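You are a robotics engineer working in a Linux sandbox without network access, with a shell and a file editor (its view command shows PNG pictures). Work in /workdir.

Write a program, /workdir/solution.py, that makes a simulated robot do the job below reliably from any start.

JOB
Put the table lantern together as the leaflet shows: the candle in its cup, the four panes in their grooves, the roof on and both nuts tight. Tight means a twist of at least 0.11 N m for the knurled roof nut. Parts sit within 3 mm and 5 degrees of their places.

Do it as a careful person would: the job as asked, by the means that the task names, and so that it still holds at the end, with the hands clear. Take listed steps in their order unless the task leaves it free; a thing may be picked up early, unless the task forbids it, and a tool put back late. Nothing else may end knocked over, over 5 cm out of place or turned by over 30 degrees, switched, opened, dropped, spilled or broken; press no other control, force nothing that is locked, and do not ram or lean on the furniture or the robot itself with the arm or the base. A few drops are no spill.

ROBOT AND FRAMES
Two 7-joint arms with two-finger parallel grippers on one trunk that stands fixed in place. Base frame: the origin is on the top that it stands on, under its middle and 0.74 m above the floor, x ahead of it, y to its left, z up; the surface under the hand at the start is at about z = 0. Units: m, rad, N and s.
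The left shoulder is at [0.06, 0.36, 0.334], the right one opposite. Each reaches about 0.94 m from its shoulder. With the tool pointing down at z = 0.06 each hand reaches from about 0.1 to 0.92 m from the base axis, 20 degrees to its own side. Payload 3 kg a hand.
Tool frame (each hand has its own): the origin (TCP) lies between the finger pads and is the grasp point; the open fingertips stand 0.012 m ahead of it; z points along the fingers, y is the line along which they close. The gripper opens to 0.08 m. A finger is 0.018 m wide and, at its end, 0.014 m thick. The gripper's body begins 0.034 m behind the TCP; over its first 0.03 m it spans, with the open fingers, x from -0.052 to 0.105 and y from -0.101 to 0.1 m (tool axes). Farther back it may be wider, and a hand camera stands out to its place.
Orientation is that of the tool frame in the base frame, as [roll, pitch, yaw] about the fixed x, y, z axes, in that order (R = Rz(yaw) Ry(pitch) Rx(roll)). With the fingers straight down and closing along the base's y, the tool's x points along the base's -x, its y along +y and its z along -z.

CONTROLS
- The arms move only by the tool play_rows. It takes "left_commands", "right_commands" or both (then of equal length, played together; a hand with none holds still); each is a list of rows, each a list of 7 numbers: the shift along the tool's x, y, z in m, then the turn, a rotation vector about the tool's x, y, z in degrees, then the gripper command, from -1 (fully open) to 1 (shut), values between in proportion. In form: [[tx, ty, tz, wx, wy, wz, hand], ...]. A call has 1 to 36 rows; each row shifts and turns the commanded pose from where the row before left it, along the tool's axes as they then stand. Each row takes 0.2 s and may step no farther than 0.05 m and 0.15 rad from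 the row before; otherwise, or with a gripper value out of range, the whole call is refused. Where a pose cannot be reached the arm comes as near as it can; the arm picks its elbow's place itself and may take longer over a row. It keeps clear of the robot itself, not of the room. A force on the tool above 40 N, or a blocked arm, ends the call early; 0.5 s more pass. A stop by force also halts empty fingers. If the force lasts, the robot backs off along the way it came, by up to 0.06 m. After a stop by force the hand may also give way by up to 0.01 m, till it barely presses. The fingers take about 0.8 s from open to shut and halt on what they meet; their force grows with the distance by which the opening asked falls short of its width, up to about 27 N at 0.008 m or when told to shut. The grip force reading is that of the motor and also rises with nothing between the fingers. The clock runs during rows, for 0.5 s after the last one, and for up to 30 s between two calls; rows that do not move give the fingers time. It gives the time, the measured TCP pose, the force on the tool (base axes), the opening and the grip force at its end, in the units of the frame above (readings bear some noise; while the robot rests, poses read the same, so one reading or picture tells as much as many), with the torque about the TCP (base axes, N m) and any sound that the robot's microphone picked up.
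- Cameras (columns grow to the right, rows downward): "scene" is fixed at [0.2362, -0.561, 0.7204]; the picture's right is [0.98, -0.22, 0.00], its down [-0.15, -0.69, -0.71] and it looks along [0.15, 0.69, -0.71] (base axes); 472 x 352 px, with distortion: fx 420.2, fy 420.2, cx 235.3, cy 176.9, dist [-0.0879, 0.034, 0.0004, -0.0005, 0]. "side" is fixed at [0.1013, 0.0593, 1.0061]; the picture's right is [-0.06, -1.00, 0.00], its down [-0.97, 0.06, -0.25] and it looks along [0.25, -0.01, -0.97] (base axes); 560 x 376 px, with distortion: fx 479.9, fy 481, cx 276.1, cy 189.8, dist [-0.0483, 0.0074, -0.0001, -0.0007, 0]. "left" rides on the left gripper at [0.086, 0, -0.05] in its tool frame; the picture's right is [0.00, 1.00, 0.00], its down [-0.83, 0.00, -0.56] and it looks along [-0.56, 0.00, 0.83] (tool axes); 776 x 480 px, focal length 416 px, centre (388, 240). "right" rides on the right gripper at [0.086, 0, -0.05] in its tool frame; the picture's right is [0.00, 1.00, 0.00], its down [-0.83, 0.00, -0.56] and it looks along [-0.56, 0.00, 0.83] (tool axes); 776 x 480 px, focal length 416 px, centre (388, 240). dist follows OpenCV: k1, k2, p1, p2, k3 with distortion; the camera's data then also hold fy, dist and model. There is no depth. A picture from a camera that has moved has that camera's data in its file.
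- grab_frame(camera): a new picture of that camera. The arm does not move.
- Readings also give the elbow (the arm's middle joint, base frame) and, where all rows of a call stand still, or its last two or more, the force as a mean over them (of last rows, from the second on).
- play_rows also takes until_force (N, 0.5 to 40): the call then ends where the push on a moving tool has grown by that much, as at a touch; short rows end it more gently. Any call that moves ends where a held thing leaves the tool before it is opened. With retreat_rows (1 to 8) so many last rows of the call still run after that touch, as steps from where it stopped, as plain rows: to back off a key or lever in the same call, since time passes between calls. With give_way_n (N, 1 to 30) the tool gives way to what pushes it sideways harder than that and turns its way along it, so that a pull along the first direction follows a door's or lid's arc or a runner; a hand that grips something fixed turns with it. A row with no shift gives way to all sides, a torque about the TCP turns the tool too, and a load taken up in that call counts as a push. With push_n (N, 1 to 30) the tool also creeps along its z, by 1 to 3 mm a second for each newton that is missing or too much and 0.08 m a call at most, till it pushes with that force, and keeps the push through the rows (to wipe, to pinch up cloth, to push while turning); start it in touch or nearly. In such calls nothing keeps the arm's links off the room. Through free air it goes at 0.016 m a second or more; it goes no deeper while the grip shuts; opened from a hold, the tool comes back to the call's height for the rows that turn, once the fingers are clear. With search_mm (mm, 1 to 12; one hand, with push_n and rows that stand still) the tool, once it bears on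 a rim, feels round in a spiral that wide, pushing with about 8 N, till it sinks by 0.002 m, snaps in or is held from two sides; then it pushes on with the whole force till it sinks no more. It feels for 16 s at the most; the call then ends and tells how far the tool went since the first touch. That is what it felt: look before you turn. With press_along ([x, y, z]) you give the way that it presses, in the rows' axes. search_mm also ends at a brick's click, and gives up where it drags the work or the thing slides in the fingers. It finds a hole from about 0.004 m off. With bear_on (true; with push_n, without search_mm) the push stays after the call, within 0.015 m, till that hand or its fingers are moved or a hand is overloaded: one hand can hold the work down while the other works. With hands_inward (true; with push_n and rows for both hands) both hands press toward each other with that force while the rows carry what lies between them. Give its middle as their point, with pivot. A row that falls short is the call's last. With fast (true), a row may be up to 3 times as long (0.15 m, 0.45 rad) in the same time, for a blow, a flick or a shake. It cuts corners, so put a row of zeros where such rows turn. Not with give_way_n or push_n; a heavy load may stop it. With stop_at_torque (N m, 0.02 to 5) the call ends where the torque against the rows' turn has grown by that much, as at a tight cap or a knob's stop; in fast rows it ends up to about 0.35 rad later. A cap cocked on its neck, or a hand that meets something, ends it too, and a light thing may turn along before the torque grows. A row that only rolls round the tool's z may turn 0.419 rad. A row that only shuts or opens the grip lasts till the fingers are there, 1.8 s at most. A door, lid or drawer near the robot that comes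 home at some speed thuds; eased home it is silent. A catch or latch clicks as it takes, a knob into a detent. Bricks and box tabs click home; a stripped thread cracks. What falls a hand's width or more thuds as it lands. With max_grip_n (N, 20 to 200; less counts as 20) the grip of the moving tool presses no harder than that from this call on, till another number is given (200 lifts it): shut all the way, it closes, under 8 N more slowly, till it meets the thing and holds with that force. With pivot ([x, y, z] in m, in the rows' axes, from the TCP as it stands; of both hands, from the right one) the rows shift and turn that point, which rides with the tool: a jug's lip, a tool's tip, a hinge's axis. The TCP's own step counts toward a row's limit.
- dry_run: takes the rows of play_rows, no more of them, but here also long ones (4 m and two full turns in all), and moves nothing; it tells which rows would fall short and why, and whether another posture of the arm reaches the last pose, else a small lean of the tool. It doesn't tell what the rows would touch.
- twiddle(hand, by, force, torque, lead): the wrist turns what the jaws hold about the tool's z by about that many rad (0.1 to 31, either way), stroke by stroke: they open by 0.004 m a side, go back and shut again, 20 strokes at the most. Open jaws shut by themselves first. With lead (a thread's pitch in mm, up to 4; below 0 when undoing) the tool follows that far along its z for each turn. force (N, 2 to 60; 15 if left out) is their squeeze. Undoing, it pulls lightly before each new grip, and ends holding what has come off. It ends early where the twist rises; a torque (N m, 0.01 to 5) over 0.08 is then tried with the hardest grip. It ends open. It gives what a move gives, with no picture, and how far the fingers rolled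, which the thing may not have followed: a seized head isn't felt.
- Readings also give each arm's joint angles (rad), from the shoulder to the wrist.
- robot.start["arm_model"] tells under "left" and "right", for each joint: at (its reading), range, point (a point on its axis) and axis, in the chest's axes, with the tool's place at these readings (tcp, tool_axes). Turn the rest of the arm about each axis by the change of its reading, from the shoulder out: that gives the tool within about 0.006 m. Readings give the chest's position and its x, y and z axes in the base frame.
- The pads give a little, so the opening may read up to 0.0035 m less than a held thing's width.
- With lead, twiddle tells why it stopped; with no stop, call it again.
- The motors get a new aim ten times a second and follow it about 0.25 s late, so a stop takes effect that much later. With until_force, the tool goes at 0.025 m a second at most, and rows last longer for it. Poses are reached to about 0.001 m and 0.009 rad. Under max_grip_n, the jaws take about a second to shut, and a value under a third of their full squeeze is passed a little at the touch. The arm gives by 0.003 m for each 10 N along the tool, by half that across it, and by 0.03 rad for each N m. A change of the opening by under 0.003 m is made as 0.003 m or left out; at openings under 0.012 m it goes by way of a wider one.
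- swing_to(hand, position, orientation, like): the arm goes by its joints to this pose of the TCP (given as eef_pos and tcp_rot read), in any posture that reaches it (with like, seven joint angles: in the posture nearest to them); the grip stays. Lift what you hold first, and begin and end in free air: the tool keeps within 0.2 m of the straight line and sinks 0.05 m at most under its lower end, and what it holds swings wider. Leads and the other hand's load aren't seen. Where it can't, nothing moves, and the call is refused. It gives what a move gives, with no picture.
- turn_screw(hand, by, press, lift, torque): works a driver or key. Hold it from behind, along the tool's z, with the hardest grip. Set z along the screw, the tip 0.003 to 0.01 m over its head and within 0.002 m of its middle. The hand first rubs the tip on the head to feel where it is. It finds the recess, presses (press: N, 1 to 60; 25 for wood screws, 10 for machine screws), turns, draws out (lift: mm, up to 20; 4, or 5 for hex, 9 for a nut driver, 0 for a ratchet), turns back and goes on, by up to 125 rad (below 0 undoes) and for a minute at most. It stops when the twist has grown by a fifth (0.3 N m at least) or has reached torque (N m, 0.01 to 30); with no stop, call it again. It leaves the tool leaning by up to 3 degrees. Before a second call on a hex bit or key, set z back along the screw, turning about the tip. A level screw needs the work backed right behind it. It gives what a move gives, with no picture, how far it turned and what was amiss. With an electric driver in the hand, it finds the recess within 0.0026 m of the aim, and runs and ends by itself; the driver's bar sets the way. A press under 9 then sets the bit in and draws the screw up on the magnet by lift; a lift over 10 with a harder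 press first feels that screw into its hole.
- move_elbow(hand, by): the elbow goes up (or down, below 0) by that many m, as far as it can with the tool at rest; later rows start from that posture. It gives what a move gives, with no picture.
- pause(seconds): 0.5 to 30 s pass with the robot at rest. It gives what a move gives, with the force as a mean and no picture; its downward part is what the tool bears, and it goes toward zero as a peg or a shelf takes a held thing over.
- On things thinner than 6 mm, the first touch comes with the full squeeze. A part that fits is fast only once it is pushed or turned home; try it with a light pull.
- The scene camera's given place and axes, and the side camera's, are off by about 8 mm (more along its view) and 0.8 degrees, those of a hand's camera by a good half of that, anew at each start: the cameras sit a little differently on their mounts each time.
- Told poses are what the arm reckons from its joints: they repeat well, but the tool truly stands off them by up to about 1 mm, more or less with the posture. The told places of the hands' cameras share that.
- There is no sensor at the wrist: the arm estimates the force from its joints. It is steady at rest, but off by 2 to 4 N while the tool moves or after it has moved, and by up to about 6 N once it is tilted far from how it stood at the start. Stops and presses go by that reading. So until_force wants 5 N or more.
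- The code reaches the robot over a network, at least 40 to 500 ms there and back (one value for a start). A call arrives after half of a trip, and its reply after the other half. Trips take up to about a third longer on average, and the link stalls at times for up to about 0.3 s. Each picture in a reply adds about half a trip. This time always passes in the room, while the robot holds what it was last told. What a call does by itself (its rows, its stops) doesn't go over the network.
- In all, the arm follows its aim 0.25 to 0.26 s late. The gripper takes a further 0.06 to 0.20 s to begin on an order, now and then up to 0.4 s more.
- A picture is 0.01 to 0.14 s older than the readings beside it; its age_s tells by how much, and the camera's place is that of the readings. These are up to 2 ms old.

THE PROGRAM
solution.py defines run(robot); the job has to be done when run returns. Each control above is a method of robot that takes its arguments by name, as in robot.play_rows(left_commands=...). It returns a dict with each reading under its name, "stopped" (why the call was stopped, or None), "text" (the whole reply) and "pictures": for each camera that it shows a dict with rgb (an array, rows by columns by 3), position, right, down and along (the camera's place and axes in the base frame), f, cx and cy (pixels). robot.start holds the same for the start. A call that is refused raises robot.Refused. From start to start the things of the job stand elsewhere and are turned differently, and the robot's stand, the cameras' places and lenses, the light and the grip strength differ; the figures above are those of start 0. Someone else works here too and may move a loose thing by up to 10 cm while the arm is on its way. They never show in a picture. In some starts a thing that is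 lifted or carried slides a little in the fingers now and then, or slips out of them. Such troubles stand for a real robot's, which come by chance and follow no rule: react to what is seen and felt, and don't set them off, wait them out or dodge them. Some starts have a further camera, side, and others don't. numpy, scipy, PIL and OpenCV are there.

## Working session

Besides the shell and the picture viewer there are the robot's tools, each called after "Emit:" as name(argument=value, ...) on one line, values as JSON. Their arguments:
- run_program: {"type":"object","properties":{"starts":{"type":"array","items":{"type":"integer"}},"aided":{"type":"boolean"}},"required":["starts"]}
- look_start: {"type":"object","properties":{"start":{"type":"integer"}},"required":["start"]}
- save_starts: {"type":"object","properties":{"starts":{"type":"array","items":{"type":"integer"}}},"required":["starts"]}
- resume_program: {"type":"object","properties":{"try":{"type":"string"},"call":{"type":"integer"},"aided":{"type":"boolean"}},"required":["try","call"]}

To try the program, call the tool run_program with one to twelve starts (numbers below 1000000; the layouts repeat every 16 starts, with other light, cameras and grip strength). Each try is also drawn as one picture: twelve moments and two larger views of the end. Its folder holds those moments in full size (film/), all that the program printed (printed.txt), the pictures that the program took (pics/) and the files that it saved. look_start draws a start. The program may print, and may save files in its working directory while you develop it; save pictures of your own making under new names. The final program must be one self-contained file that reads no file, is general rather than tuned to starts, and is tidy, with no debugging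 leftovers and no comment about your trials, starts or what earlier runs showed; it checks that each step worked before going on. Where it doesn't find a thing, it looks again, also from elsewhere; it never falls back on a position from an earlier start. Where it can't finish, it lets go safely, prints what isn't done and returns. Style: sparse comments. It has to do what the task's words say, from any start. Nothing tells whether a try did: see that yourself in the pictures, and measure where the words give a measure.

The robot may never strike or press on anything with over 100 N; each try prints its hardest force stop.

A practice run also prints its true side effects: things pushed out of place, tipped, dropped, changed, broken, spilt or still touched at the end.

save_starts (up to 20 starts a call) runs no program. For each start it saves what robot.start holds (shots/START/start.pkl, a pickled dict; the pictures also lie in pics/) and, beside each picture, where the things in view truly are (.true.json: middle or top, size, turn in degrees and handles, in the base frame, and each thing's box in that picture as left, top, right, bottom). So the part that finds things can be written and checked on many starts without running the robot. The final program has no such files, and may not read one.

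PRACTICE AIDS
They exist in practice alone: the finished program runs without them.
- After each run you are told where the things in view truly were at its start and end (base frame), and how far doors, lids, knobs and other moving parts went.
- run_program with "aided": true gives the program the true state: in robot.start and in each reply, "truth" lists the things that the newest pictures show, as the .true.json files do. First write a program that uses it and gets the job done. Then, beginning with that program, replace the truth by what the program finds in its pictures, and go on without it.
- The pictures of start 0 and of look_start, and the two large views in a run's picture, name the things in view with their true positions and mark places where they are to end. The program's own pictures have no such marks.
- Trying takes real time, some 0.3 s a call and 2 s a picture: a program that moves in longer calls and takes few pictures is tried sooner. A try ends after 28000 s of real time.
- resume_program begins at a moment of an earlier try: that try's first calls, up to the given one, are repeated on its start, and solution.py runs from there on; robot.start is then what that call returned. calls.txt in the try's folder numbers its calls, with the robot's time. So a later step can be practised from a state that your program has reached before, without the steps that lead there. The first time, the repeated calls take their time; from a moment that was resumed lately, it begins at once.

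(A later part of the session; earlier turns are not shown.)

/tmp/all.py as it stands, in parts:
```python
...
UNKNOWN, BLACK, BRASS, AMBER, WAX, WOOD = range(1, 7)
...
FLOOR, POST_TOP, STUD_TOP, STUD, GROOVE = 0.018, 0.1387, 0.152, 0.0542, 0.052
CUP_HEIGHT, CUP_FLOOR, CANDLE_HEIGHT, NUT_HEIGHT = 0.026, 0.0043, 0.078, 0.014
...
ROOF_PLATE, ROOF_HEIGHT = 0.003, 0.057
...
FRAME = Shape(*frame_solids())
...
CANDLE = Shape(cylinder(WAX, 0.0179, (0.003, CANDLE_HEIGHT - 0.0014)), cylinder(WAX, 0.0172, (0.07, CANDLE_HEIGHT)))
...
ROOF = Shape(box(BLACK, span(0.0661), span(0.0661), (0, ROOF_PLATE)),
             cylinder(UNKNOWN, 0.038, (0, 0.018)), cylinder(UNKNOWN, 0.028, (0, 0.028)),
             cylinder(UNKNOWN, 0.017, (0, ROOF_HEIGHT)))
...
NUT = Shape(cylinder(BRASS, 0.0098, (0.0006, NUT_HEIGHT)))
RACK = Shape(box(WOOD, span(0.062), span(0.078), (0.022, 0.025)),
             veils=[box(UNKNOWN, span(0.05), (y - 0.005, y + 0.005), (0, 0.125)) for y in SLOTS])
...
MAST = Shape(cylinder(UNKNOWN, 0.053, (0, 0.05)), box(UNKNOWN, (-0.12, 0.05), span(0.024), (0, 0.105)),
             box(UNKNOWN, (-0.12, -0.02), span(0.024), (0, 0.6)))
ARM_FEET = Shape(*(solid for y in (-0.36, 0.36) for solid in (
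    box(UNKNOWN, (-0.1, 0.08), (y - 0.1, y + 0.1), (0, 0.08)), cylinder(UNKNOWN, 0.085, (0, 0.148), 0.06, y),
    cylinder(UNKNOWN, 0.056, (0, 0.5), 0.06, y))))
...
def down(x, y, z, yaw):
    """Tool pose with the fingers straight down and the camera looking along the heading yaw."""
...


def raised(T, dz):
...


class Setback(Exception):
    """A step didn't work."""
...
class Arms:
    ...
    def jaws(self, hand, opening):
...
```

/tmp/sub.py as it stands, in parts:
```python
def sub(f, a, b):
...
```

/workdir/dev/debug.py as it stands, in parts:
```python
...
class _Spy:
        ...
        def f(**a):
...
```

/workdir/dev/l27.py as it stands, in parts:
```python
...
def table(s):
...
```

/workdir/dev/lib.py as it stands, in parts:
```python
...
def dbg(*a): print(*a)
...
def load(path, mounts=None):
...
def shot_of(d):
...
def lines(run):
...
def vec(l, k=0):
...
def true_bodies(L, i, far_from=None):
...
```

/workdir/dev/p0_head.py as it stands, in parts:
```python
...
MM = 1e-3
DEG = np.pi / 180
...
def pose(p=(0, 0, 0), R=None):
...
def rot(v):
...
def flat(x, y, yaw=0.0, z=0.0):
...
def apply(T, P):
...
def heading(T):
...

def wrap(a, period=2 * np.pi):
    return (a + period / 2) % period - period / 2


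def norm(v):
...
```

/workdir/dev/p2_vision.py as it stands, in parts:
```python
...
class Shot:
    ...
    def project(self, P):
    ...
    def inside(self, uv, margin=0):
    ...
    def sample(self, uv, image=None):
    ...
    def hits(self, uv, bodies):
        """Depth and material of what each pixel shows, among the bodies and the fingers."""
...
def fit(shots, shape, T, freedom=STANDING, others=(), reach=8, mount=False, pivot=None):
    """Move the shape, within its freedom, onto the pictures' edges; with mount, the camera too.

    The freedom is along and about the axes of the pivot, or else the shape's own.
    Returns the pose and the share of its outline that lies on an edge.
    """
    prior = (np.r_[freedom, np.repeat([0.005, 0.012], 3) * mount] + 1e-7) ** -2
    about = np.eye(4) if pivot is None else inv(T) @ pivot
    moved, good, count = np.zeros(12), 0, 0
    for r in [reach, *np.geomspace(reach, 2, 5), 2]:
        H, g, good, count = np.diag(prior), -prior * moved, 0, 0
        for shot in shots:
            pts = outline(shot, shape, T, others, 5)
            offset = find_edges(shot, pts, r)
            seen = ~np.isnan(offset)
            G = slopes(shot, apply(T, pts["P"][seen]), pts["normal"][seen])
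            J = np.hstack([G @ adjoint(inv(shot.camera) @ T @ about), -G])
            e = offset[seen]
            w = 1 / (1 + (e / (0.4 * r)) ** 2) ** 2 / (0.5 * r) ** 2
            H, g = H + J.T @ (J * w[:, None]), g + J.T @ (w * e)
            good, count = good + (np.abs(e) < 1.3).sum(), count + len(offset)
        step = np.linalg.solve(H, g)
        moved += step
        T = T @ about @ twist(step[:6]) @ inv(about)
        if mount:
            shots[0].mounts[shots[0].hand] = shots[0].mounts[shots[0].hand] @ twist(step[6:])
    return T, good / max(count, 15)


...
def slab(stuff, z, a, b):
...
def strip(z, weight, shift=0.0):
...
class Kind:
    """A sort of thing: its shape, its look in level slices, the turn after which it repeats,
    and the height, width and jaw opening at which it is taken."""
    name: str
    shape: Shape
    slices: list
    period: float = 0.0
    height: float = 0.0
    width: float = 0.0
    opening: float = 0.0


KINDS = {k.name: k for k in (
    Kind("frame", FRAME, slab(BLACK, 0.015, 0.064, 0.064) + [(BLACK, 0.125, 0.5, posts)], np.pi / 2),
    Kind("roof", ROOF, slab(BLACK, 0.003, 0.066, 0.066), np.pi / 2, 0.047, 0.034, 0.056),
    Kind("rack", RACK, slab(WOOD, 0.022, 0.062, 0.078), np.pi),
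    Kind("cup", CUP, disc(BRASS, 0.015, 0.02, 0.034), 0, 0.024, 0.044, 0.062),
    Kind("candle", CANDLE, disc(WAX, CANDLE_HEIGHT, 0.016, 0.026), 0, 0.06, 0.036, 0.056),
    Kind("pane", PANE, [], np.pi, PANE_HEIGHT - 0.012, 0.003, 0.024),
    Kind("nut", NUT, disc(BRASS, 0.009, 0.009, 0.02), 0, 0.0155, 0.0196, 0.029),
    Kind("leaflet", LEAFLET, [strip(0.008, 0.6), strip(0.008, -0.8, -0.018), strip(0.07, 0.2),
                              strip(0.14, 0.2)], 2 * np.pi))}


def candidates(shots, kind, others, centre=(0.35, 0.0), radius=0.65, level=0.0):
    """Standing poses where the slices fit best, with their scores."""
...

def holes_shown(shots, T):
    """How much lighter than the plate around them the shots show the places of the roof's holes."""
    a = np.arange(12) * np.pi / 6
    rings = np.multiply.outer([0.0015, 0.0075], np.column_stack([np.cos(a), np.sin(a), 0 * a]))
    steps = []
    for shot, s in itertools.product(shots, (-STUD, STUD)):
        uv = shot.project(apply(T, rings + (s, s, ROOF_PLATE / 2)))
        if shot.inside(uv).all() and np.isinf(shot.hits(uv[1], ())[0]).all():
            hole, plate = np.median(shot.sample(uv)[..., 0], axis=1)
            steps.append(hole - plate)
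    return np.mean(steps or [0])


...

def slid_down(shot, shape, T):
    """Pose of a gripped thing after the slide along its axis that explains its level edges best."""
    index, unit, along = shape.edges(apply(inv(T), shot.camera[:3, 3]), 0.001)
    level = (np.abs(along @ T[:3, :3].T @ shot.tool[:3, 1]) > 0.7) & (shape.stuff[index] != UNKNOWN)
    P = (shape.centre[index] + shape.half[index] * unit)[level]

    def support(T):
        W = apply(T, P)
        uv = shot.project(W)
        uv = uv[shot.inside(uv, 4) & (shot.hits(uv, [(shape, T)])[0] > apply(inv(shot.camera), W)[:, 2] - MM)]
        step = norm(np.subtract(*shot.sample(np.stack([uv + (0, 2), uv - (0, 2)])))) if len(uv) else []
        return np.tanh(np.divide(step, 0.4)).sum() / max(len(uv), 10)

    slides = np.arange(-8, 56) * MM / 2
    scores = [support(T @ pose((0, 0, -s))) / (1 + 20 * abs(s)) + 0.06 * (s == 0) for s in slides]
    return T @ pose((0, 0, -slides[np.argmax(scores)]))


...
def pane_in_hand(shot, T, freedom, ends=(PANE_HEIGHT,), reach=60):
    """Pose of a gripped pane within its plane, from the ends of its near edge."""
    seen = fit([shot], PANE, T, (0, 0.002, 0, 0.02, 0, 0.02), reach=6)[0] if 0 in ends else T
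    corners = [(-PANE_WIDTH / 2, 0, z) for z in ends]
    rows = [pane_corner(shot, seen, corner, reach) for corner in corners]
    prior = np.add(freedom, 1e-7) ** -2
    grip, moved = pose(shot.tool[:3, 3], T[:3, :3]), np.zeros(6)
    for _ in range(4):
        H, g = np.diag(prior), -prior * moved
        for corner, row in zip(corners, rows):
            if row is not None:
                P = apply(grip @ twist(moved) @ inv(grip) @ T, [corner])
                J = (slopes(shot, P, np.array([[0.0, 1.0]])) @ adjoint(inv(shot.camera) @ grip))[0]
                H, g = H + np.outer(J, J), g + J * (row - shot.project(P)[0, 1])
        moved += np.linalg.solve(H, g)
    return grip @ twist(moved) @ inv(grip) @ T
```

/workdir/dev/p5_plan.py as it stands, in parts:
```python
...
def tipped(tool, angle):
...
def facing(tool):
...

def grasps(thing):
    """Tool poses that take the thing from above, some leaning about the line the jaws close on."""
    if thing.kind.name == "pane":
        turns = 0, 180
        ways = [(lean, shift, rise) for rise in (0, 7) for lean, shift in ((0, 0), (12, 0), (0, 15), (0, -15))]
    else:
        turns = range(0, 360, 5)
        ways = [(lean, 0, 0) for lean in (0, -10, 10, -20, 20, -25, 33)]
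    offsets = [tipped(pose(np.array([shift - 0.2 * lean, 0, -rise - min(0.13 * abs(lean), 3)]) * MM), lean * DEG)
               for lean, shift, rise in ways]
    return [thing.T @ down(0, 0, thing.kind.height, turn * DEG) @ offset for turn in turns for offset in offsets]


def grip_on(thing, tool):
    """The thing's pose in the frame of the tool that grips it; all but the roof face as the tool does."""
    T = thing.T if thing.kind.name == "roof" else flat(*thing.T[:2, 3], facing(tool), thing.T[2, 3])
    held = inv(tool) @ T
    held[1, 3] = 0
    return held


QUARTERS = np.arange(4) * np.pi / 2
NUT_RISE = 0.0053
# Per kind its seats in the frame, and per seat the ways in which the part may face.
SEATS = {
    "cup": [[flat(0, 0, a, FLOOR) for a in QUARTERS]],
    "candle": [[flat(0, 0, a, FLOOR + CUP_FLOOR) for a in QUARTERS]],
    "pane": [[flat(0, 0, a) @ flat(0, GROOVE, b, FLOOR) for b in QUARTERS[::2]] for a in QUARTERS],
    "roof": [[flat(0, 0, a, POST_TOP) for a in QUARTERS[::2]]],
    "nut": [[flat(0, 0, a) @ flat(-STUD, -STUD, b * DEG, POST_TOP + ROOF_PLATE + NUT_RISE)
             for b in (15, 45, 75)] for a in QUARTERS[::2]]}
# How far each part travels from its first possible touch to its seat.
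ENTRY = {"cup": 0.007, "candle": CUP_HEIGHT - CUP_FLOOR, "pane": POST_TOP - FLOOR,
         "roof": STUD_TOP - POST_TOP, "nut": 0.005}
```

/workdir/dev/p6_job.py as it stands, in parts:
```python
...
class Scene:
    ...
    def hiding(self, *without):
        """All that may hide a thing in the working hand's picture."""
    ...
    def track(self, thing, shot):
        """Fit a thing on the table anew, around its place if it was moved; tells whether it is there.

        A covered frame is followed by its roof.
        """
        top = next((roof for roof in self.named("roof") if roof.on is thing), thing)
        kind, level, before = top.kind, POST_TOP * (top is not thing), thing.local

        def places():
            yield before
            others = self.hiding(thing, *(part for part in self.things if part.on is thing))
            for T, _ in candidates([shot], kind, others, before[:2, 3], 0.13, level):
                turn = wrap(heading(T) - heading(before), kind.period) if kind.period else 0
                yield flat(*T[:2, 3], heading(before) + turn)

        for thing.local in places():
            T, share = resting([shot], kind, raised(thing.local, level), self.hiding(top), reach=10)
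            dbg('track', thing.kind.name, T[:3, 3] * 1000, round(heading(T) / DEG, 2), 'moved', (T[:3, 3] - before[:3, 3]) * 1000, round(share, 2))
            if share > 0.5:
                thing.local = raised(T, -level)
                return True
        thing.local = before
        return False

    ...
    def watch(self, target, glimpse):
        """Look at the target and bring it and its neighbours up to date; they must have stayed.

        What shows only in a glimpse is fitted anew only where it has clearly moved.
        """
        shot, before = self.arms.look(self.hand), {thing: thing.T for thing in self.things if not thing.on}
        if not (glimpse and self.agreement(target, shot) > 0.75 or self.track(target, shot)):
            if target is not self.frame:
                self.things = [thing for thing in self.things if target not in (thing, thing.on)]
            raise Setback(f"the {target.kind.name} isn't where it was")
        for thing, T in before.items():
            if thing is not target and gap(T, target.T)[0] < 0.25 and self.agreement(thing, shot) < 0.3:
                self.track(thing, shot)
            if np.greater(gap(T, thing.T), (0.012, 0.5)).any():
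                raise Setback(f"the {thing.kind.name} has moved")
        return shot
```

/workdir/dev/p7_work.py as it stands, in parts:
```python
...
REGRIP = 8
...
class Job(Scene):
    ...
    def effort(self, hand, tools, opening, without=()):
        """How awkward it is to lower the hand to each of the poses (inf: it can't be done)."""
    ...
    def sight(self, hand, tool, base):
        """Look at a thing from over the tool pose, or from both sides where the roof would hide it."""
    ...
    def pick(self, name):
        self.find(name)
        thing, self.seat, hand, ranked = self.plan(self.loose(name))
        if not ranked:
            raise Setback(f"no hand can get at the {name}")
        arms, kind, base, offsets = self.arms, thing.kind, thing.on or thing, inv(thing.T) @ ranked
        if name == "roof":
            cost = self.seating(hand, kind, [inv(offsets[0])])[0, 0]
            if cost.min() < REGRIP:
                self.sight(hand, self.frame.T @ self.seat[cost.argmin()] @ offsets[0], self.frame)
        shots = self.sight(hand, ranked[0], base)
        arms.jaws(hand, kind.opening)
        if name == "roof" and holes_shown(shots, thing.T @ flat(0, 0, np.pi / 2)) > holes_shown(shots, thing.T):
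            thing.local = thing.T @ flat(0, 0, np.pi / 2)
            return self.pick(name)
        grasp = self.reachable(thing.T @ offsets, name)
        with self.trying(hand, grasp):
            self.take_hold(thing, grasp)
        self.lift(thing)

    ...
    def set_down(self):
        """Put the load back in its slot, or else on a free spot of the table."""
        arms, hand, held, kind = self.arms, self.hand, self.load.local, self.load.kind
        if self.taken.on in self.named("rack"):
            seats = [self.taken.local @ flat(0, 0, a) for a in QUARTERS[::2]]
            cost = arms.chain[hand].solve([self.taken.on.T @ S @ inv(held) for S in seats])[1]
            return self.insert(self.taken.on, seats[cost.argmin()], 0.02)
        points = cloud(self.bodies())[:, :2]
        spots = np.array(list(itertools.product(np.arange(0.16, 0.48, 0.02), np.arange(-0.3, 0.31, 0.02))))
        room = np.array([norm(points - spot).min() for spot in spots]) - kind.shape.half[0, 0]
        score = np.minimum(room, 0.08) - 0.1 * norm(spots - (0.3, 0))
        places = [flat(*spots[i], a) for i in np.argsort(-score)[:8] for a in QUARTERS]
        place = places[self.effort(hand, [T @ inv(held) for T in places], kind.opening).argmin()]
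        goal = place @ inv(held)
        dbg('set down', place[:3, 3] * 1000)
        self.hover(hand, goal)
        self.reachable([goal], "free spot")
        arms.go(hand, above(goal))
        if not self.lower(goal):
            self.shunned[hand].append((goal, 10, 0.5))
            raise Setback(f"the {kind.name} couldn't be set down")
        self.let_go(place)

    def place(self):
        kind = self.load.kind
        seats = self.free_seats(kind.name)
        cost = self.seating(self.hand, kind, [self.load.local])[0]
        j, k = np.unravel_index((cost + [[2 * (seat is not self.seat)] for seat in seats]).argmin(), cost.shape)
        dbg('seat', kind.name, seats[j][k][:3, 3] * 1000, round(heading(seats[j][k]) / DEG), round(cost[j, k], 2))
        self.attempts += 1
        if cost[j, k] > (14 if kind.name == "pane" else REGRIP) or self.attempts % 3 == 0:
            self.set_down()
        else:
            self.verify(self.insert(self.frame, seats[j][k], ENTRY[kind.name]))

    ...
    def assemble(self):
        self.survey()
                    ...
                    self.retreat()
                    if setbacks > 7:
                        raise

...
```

View /workdir/my/a.png

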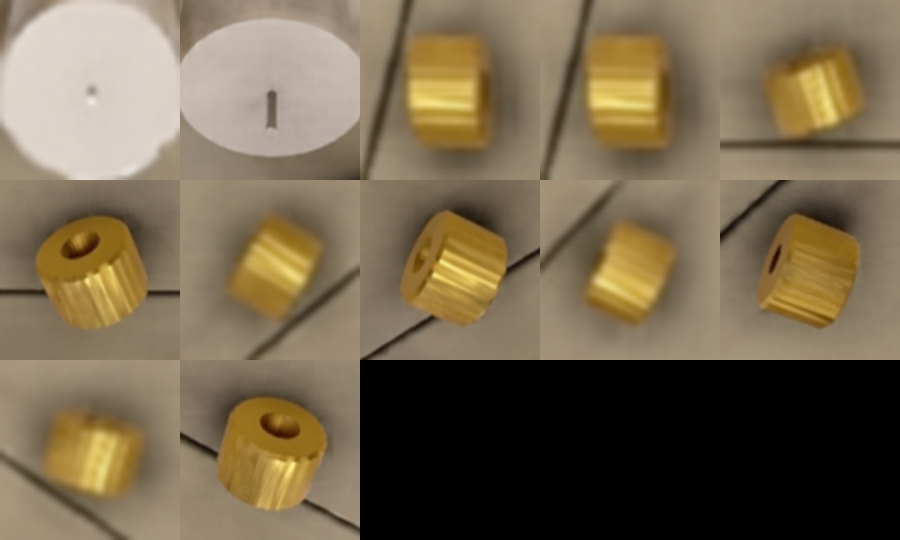

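```bash
cd /workdir/dev; python3 - <<'EOF'
from sub import sub
sub('p0_head.py','''def wrap(a,''','''def stands(T):
    return T[2, 2] > 0.7


def wrap(a,''')
sub('p2_vision.py','''    The freedom is along and about the axes of the pivot, or else the shape's own.
''','''    The freedom is along and about the axes of the pivot, or else the base's at the shape's middle.
''')
sub('p2_vision.py','about = np.eye(4) if pivot is None else inv(T) @ pivot','about = inv(T) @ (pose(apply(T, shape.centre[0])) if pivot is None else pivot)')
sub('p2_vision.py','(0, 0.002, 0, 0.02, 0, 0.02), reach=6)[0]','(0, 0.002, 0, 0.02, 0, 0.02), reach=6, pivot=T)[0]')
sub('p2_vision.py','''    and the height, width and jaw opening at which it is taken."""''','''    the height, width and jaw opening at which it is taken, and its length if it can be stood up."""''')
sub('p2_vision.py','''    opening: float = 0.0
''','''    opening: float = 0.0
    length: float = 0.0

    def middle(self, T):
        return apply(T, (0, 0, self.length / 2))[:2]

    def on_side(self, x, y, yaw):
        """Its pose when it lies at that spot, with its top toward the yaw."""
        return flat(x, y, yaw) @ pose((-self.length / 2, 0, self.width / 2), rot((0, np.pi / 2, 0)))
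''')
sub('p2_vision.py','0, 0.06, 0.036, 0.056),','0, 0.06, 0.036, 0.056, CANDLE_HEIGHT),')
sub('p2_vision.py','0, 0.0155, 0.0196, 0.029),','0, 0.0155, 0.0196, 0.029, NUT_HEIGHT),')
sub('p2_vision.py','''strip(0.14, 0.2)], 2 * np.pi))}
''','''strip(0.14, 0.2)], 2 * np.pi))}
LYING_CANDLE = Kind("candle", CANDLE, slab(WAX, 0.018, CANDLE_HEIGHT / 2, 0.018), np.pi)
''')
s=open('p2_vision.py').read()
a=s.index('def holes_shown('); b=s.index('def slid_down(')
open('p2_vision.py','w').write(s[:a]+'''def holes_shown(shot, T):
    """How much lighter than the plate around them the shot shows the places of the roof's holes."""
    a = np.arange(12) * np.pi / 6
    rings = np.multiply.outer([0.0015, 0.0075], np.column_stack([np.cos(a), np.sin(a), 0 * a]))
    steps = []
    for s in (-STUD, STUD):
        uv = shot.project(apply(T, rings + (s, s, ROOF_PLATE / 2)))
        if shot.inside(uv).all() and np.isinf(shot.hits(uv[1], ())[0]).all():
            hole, plate = np.median(shot.sample(uv)[..., 0], axis=1)
            steps.append(hole - plate)
    return np.mean(steps or [0])


def wick_shown(shot, T):
    """How much the place of a lying candle's wick stands out from the table beside it."""
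    P = [[(0, y, CANDLE_HEIGHT + z) for z in np.arange(3, 8) * MM] for y in (-0.003, 0, 0.003)]
    left, wick, right = shot.sample(shot.project(apply(T, P))).mean(1)
    return norm(2 * wick - left - right)


def resting(shot, kind, T, others):
    """Fit a thing from above, and tell apart the ways in which it may rest."""
    ways = [T]
    if kind.name == "nut":
        (x, y), yaw = kind.middle(T), np.arctan2(T[1, 2], T[0, 2])
        ways = [flat(x, y)] + [kind.on_side(x, y, yaw + turn * DEG) for turn in (0, -30, 30, -60, 60, 90)]
    T, share = max((fit([shot], kind.shape, way, others=others, reach=10) for way in ways),
                   key=lambda fitted: fitted[1] + 0.1 * stands(fitted[0]))
    if kind.name == "roof" and T[2, 3] < FLOOR:
        T = max((T, T @ flat(0, 0, np.pi / 2)), key=lambda T: holes_shown(shot, T))
    if kind.name == "candle" and not stands(T):
        dbg('wick', [round(wick_shown(shot, S), 3) for S in (T, T @ pose((0, 0, kind.length), rot((np.pi, 0, 0))))])
        T = max((T, T @ pose((0, 0, kind.length), rot((np.pi, 0, 0)))), key=lambda T: wick_shown(shot, T))
    return T, share


def search(shots, kind, others):
    """Poses of the things of this kind that the shots show, the surest first."""
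    guesses, found = candidates(shots, kind, others), []
    if kind.name == "candle":
        guesses += [(kind.on_side(*T[:2, 3], heading(T)), score)
                    for T, score in candidates(shots, LYING_CANDLE, others)]
    for T, score in guesses:
        share = 1
        if kind.name != "leaflet":
            T, share = fit(shots, kind.shape, T, others=others)
        dbg('     cand', kind.name, T[:3, 3] * 1000, round(heading(T) / DEG, 1), round(score, 2), round(share, 2))
        if share > 0.4 and score * share > 0.3:
            found.append((score * share, T))
    return [T for _, T in sorted(found, key=lambda f: -f[0])]


'''+s[b:])
sub('p6_job.py','resting([shot], kind, raised(thing.local, level), self.hiding(top), reach=10)','resting(shot, kind, raised(thing.local, level), self.hiding(top))')
sub('p6_job.py','f"the {thing.kind.name} has moved"','f"the {thing.kind.name} rests otherwise than expected"')
sub('p7_work.py','''        shots = self.sight(hand, ranked[0], base)
        arms.jaws(hand, kind.opening)
        if name == "roof" and holes_shown(shots, thing.T @ flat(0, 0, np.pi / 2)) > holes_shown(shots, thing.T):
            thing.local = thing.T @ flat(0, 0, np.pi / 2)
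            return self.pick(name)
''','''        self.sight(hand, ranked[0], base)
        arms.jaws(hand, kind.opening)
''')
s=open('p5_plan.py').read()
a=s.index('def grasps('); b=s.index('QUARTERS = ')
open('p5_plan.py','w').write(s[:a]+'''def grasps(thing):
    """Tool poses that take the thing from above, some leaning about the line the jaws close on.

    What lies on its side is taken leaning far toward its top, so that it can be stood up.
    """
    kind, T = thing.kind, thing.T
    if not stands(T):
        tool = tipped(down(kind.height - kind.length / 2 - 0.003, 0, 0.018, 0), 45 * DEG)
        return [flat(*kind.middle(T), np.arctan2(T[1, 2], T[0, 2]) + turn) @ tool
                for turn in ((0, np.pi) if kind.name == "nut" else (0,))]
    if kind.name == "pane":
        turns = 0, 180
        ways = [(lean, shift, rise) for rise in (0, 7) for lean, shift in ((0, 0), (12, 0), (0, 15), (0, -15))]
    else:
        turns = range(0, 360, 5)
        ways = [(lean, 0, 0) for lean in (0, -10, 10, -20, 20, -25, 33)]
    offsets = [tipped(pose(np.array([shift - 0.2 * lean, 0, -rise - min(0.13 * abs(lean), 3)]) * MM), lean * DEG)
               for lean, shift, rise in ways]
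    return [T @ down(0, 0, kind.height, turn * DEG) @ offset for turn in turns for offset in offsets]


def grip_on(thing, tool):
    """The thing's pose in the frame of the tool that grips it; all but the roof face as the tool does."""
    kind, T = thing.kind, thing.T
    if not stands(T):
        T = kind.on_side(*kind.middle(T), facing(tool))
    elif kind.name != "roof":
        T = flat(*T[:2, 3], facing(tool), T[2, 3])
    held = inv(tool) @ T
    held[1, 3] = 0
    return held


'''+s[b:])
sub('p7_work.py','''        places = [flat(*spots[i], a) for i in np.argsort(-score)[:8] for a in QUARTERS]
        place = places[self.effort(hand, [T @ inv(held) for T in places], kind.opening).argmin()]
        goal = place @ inv(held)
''','''        places = np.array([flat(*spots[i], a) for i in np.argsort(-score)[:30] for a in QUARTERS])
        # A nut that was taken lying is let go at a tilt, which keeps the camera off the table.
        tilt = 20 * DEG * (kind.name == "nut" and not stands(self.taken.T))
        goals = places @ pose((0, 0, tilt * kind.width / 2), rot((0, tilt, 0))) @ inv(held)
        cost = self.effort(hand, goals, kind.opening) + np.linspace(0, 1, len(goals))
        if np.isinf(cost.min()):
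            raise Setback(f"there is no room to set the {kind.name} down")
        place, goal = places[cost.argmin()], goals[cost.argmin()]
''')
sub('p7_work.py','''        if cost[j, k] > (14 if kind.name == "pane" else REGRIP) or self.attempts % 3 == 0:
''','''        awkward = cost[j, k] > (14 if kind.name == "pane" else REGRIP) or not stands(self.taken.T)
        if awkward or self.attempts % 3 == 0:
''')
sub('p7_work.py','if setbacks > 7:','if setbacks > 14:')
EOF
cat > l33.py <<'EOF'
# standing or lying: nuts at hover, candle in the overviews
from lib import *
import lib
out=[]; lib.dbg=lambda *a: out.append(a)
import time
N=[]; 
for run in sorted(glob.glob('../runs/03[128]_*')):
    L=pickle.load(open(run+'/log.pkl','rb')); seen=set()
    for i,name,l in lines(run):
        if l.startswith('track nut') and float(l.split()[-1])>0.5 and i not in seen:
            seen.add(i); p=vec(l)*MM; t=min((t for t in L[i]['truth'] if t['name'].endswith('nut')),key=lambda t:norm(t['centre']-p))
            sh=shot_of(L[i]); B=true_bodies(L,i,('nut',p)); k=KINDS['nut']
            a=fit([sh],NUT,flat(*p[:2]),others=B,reach=10)[1]; b=max(fit([sh],NUT,k.on_side(*p[:2],y*DEG),others=B,reach=10)[1] for y in range(0,180,30))
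            T,s=resting(sh,k,flat(*p[:2]),B)
            if t['tilt']>45 or not stands(T): print(run[-2:],i,t['tilt'],round(a,2),round(b,2),stands(T),(k.middle(T)-t['centre'][:2])*1000,np.arctan2(T[1,2],T[0,2])/DEG%180)
            else: N.append((a,b))
    mounts=L[-1]['mounts']; shots=[shot_of({**d,'mounts':mounts}) for d in L if d['tag'].endswith('survey/overview')]; out.clear()
    F=search(shots,KINDS['candle'],[b for b in true_bodies(L,12) if b[0] in (FRAME,RACK,ROOF,MAST,ARM_FEET)])
    ly=[round(o[4]*o[5],2) for o in out if o[2][2]>5]; st=[round(o[4]*o[5],2) for o in out if o[2][2]<5]
    print(run[-2:],'%.2f/%.2f'%(max(st),max(ly or [0])),end='; ',flush=True)
N=np.array(N); print(len(N),N.min(0),N.max(0),(N[:,0]-N[:,1]).min())
EOF
python3 l33.py
```

```text
16 0.73/0.36; 17 0.66/0.28; 20 0.84/0.35; 21 0.54/0.57; 22 0.83/0.59; 25 0.86/0.40; 27 0.85/0.26; 29 0.86/0.55; 30 0.71/0.29; 31 0.82/0.42; 33 0.68/0.40; 35 0.51/0.36; 36 0.85/0.37; 37 0.59/0.31; 38 0.85/0.52; 39 0.70/0.48; 41 0.93/0.36; 42 0.74/0.32; 43 0.77/0.25; 45 0.87/0.30; 46 0.57/0.24; 47 0.80/0.43; 48 0.57/0.34; 49 0.72/0.42; 50 0.86/0.35; 51 0.55/0.43; Traceback (most recent call last):
  File "/workdir/dev/l33.py", line 11, in <module>
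    seen.add(i); p=vec(l)*MM; t=min((t for t in L[i]['truth'] if t['name'].endswith('nut')),key=lambda t:norm(t['centre']-p))
                                ~~~^^^^^^^^^^^^^^^^^^^^^^^^^^^^^^^^^^^^^^^^^^^^^^^^^^^^^^^^^^^^^^^^^^^^^^^^^^^^^^^^^^^^^^^^^^
ValueError: min() iterable argument is empty
```

```bash
cd /workdir && ls && ls dev && wc -l dev/p*.py && cat dev/p0_head.py dev/p1_shapes.py
```

```text
__pycache__
build.sh
dev
final.py
my
pics
rbuild.sh
runs
shots
show.sh
solution.py
start0
base.py
d2.py
d3.py
d4.py
debug.py
dims.py
l1.py
l10.py
l11.py
l12.py
l13.py
l14.py
l15.py
l16.py
l17.py
l18.py
l19.py
l2.py
l20.py
l21.py
l22.py
l23.py
l24.py
l25.py
l26.py
l27.py
l28.py
l29.py
l3.py
l30.py
l31.py
l32.py
l33.py
l4.py
l5.py
l6.py
l7.py
l8.py
l9.py
lib.py
old
p0_head.py
p1_shapes.py
p2_vision.py
p4_arm.py
p5_plan.py
p6_job.py
p7_work.py
p8_run.py
rep.py
slips.sh
st.py
state.py
sub.py
sum.py
t1.py
t10.py
t11.py
t12.py
t2.py
t3.py
t4.py
t5.py
t6.py
t7.py
t8.py
t9.py
tw.py
v1.py
v10.py
v11.py
v12.py
v13.py
v2.py
v3.py
v4.py
v5.py
v6.py
v7.py
v8.py
v9.py
   71 dev/p0_head.py
  125 dev/p1_shapes.py
  392 dev/p2_vision.py
  189 dev/p4_arm.py
  101 dev/p5_plan.py
  168 dev/p6_job.py
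  417 dev/p7_work.py
   13 dev/p8_run.py
 1476 total
"""Assemble the table lantern: cup, candle, four panes, roof, two nuts."""
import itertools
from collections import Counter
from contextlib import contextmanager
from dataclasses import dataclass
from functools import cached_property

import cv2
import numpy as np
from numpy.linalg import inv
from scipy import ndimage
from scipy.spatial.transform import Rotation

MM = 1e-3
DEG = np.pi / 180
HANDS = ("left", "right")
SIDE = {"left": 1, "right": -1}
OTHER = {"left": "right", "right": "left"}


# ---------------------------------------------------------------- geometry

def pose(p=(0, 0, 0), R=None):
    T = np.eye(4)
    T[:3, 3] = p
    if R is not None:
        T[:3, :3] = R
    return T


def rot(v):
    return Rotation.from_rotvec(v).as_matrix()


def rotvec(R):
    return Rotation.from_matrix(R[:3, :3]).as_rotvec()


def flat(x, y, yaw=0.0, z=0.0):
    return pose((x, y, z), rot((0, 0, yaw)))


def twist(d):
    return pose(d[:3], rot(d[3:]))


def apply(T, P):
    return np.asarray(P) @ T[:3, :3].T + T[:3, 3]


def heading(T):
    return np.arctan2(T[1, 0], T[0, 0])


def stands(T):
    return T[2, 2] > 0.7


def wrap(a, period=2 * np.pi):
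    return (a + period / 2) % period - period / 2


def norm(v):
    return np.linalg.norm(v, axis=-1)


def gap(A, B):
    """Distance and angle between two poses."""
    return norm(A[:3, 3] - B[:3, 3]), norm(rotvec(inv(A) @ B))


# ------------------------------------------------------------------ shapes

UNKNOWN, BLACK, BRASS, AMBER, WAX, WOOD = range(1, 7)
# Per material: the mix of balanced red, green and blue that is high on it, the level that
# this mix exceeds there, and the least step at its border.
TELLS = np.array([[0, 0, 0], [0, 0, 0], [-0.5, -0.5, 0], [0.6, 0.4, -1], [1, -0.3, -0.7],
                  [-0.6, -0.4, 1.3], [1, -0.7, -0.3]])
LEVEL = np.array([0, 0, -0.55, 0.15, 0.15, 0.2, 0.08])
CONTRAST = np.array([0, 0, 0.1, 0.08, 0.06, 0.05, 0.04])


def box(stuff, x, y, z):
    lo, hi = np.sort([x, y, z], axis=1).T
    return stuff, False, (lo + hi) / 2, (hi - lo) / 2


def cylinder(stuff, radius, z, x=0.0, y=0.0):
    return stuff, True, (x, y, (z[0] + z[1]) / 2), (radius, radius, (z[1] - z[0]) / 2)


def span(half):
    return -half, half


class Shape:
    """Boxes and upright cylinders in a thing's own frame; veils only hide what lies behind them."""

    def __init__(self, *solids, veils=()):
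        self.stuff, self.round, self.centre, self.half = (np.array(a) for a in zip(*solids, *veils))
        self.solids = solids

    def cast(self, eye, d):
        """Ray parameter at which each ray enters each solid."""
        o = (eye - self.centre) / self.half
        d = d[:, None] / self.half
        d[np.abs(d) < 1e-9] = 1e-9
        mid, reach = -o / d, 1 / np.abs(d)
        a = d[..., 0] ** 2 + d[..., 1] ** 2
        b = (o[:, 0] * d[..., 0] + o[:, 1] * d[..., 1]) / a
        disc = b * b - (o[:, 0] ** 2 + o[:, 1] ** 2 - 1) / a
        mid[:, self.round, :2] = -b[:, self.round, None]
        reach[:, self.round, :2] = (np.sign(disc) * np.sqrt(np.abs(disc)))[:, self.round, None]
        enter, leave = (mid - reach).max(2), (mid + reach).min(2)
        return np.where((enter < leave) & (enter > 0), enter, np.inf)

    def edges(self, eye, step):
        """Points on all edges and contours: their solid, place within it and direction."""
        parts = []
        for i, (centre, half) in enumerate(zip(self.centre, self.half)):
            if self.round[i]:
                a = np.linspace(0, 2 * np.pi, max(16, int(9 * half[0] / step)), endpoint=False)
                c, s = np.cos(a), np.sin(a)
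                parts += [(i, np.column_stack([c, s, z + 0 * a]), np.column_stack([-s, c, 0 * a]))
                          for z in (-1, 1)]
                e = eye[:2] - centre[:2]
                a = np.arctan2(e[1], e[0]) + np.arccos(min(1, half[0] / norm(e))) * np.array([1, -1])
                lines = [(2, (np.cos(t), np.sin(t))) for t in a]
            else:
                lines = itertools.product(range(3), itertools.product((-1, 1), repeat=2))
            for axis, corner in lines:
                n = int(np.ceil(2 * half[axis] / step))
                unit = np.insert(np.tile(np.array(corner, float), (n, 1)), axis,
                                 (np.arange(n) * 2 + 1) / n - 1, axis=1)
                parts.append((i, unit, np.tile(np.eye(3)[axis], (n, 1))))
        return (np.concatenate([np.full(len(u), i) for i, u, _ in parts]),
                np.vstack([p[1] for p in parts]), np.vstack([p[2] for p in parts]))

    @cached_property
    def points(self):
        """Points on the walls of all solids."""
        walls = []
        for _, is_round, centre, half in self.solids:
            a = np.linspace(0, 2 * np.pi, 8 * int(1 + 120 * max(half[:2])), endpoint=False)
            ring = np.column_stack([np.cos(a), np.sin(a), 0 * a])
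            ring /= 1 if is_round else np.abs(ring).max(1)[:, None]
            walls += [centre + half * (ring + (0, 0, z)) for z in np.linspace(-1, 1, 2 + int(90 * half[2]))]
        return np.vstack(walls)


def finger_shape(opening):
    y = opening / 2
    return Shape(*(solid for s in (-1, 1) for solid in (
        box(BLACK, span(0.0105), (s * (y + 0.0004), s * (y + 0.017)), (-0.012, 0.0135)),
        box(UNKNOWN, span(0.0135), (s * (y + 0.004), s * (y + 0.03)), (-0.04, -0.003)))))


FLOOR, POST_TOP, STUD_TOP, STUD, GROOVE = 0.018, 0.1387, 0.152, 0.0542, 0.052
CUP_HEIGHT, CUP_FLOOR, CANDLE_HEIGHT, NUT_HEIGHT = 0.026, 0.0043, 0.078, 0.014
PANE_WIDTH, PANE_HEIGHT, SLOT_FLOOR = 0.097, 0.1195, 0.005
SLOTS = (-0.06, -0.02, 0.02, 0.06)
ROOF_PLATE, ROOF_HEIGHT = 0.003, 0.057


def frame_solids():
    yield box(BLACK, span(0.064), span(0.064), (0, FLOOR))
    core, near, inner, outer = (49.9, 59.1), (45.3, 49.9), (45.3, 49.2), (54.6, 59.1)
    for sx, sy in itertools.product((-MM, MM), repeat=2):
        for x, y in ((core, core), (near, outer), (outer, near), (inner, inner)):
            yield box(BLACK, np.multiply(x, sx), np.multiply(y, sy), (FLOOR, POST_TOP))
    for s in (-STUD, STUD):
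        yield cylinder(BRASS, 0.00295, (POST_TOP, STUD_TOP - 0.0008), s, s)


FRAME = Shape(*frame_solids())
STUD_END = Shape(cylinder(BRASS, 0.003, (POST_TOP, STUD_TOP - 0.0012)), cylinder(BRASS, 0.0025, (POST_TOP, STUD_TOP)),
                 cylinder(UNKNOWN, 0.004, (POST_TOP, POST_TOP + ROOF_PLATE)))
CUP = Shape(*(cylinder(BRASS, radius, (0.0022, CUP_HEIGHT + 0.0008)) for radius in (0.0221, 0.0195)))
CANDLE = Shape(cylinder(WAX, 0.0179, (0.003, CANDLE_HEIGHT - 0.0014)), cylinder(WAX, 0.0172, (0.07, CANDLE_HEIGHT)))
PANE = Shape(box(AMBER, span(PANE_WIDTH / 2), span(0.0015), (0, PANE_HEIGHT)))
ROOF = Shape(box(BLACK, span(0.0661), span(0.0661), (0, ROOF_PLATE)),
             cylinder(UNKNOWN, 0.038, (0, 0.018)), cylinder(UNKNOWN, 0.028, (0, 0.028)),
             cylinder(UNKNOWN, 0.017, (0, ROOF_HEIGHT)))
EAVES = Shape(box(UNKNOWN, span(0.066), span(0.066), (-0.13, 0)))
NUT = Shape(cylinder(BRASS, 0.0098, (0.0006, NUT_HEIGHT)))
RACK = Shape(box(WOOD, span(0.062), span(0.078), (0.022, 0.025)),
             veils=[box(UNKNOWN, span(0.05), (y - 0.005, y + 0.005), (0, 0.125)) for y in SLOTS])
LEAFLET = Shape(*(box(UNKNOWN, span(0.21), (0.64 * z - 0.097, 0.097), (z, z + 0.0265))
                  for z in np.arange(10) * 0.0265))
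MAST = Shape(cylinder(UNKNOWN, 0.053, (0, 0.05)), box(UNKNOWN, (-0.12, 0.05), span(0.024), (0, 0.105)),
             box(UNKNOWN, (-0.12, -0.02), span(0.024), (0, 0.6)))
ARM_FEET = Shape(*(solid for y in (-0.36, 0.36) for solid in (
    box(UNKNOWN, (-0.1, 0.08), (y - 0.1, y + 0.1), (0, 0.08)), cylinder(UNKNOWN, 0.085, (0, 0.148), 0.06, y),
    cylinder(UNKNOWN, 0.056, (0, 0.5), 0.06, y))))
ROBOT = [(MAST, np.eye(4)), (ARM_FEET, np.eye(4))]
```

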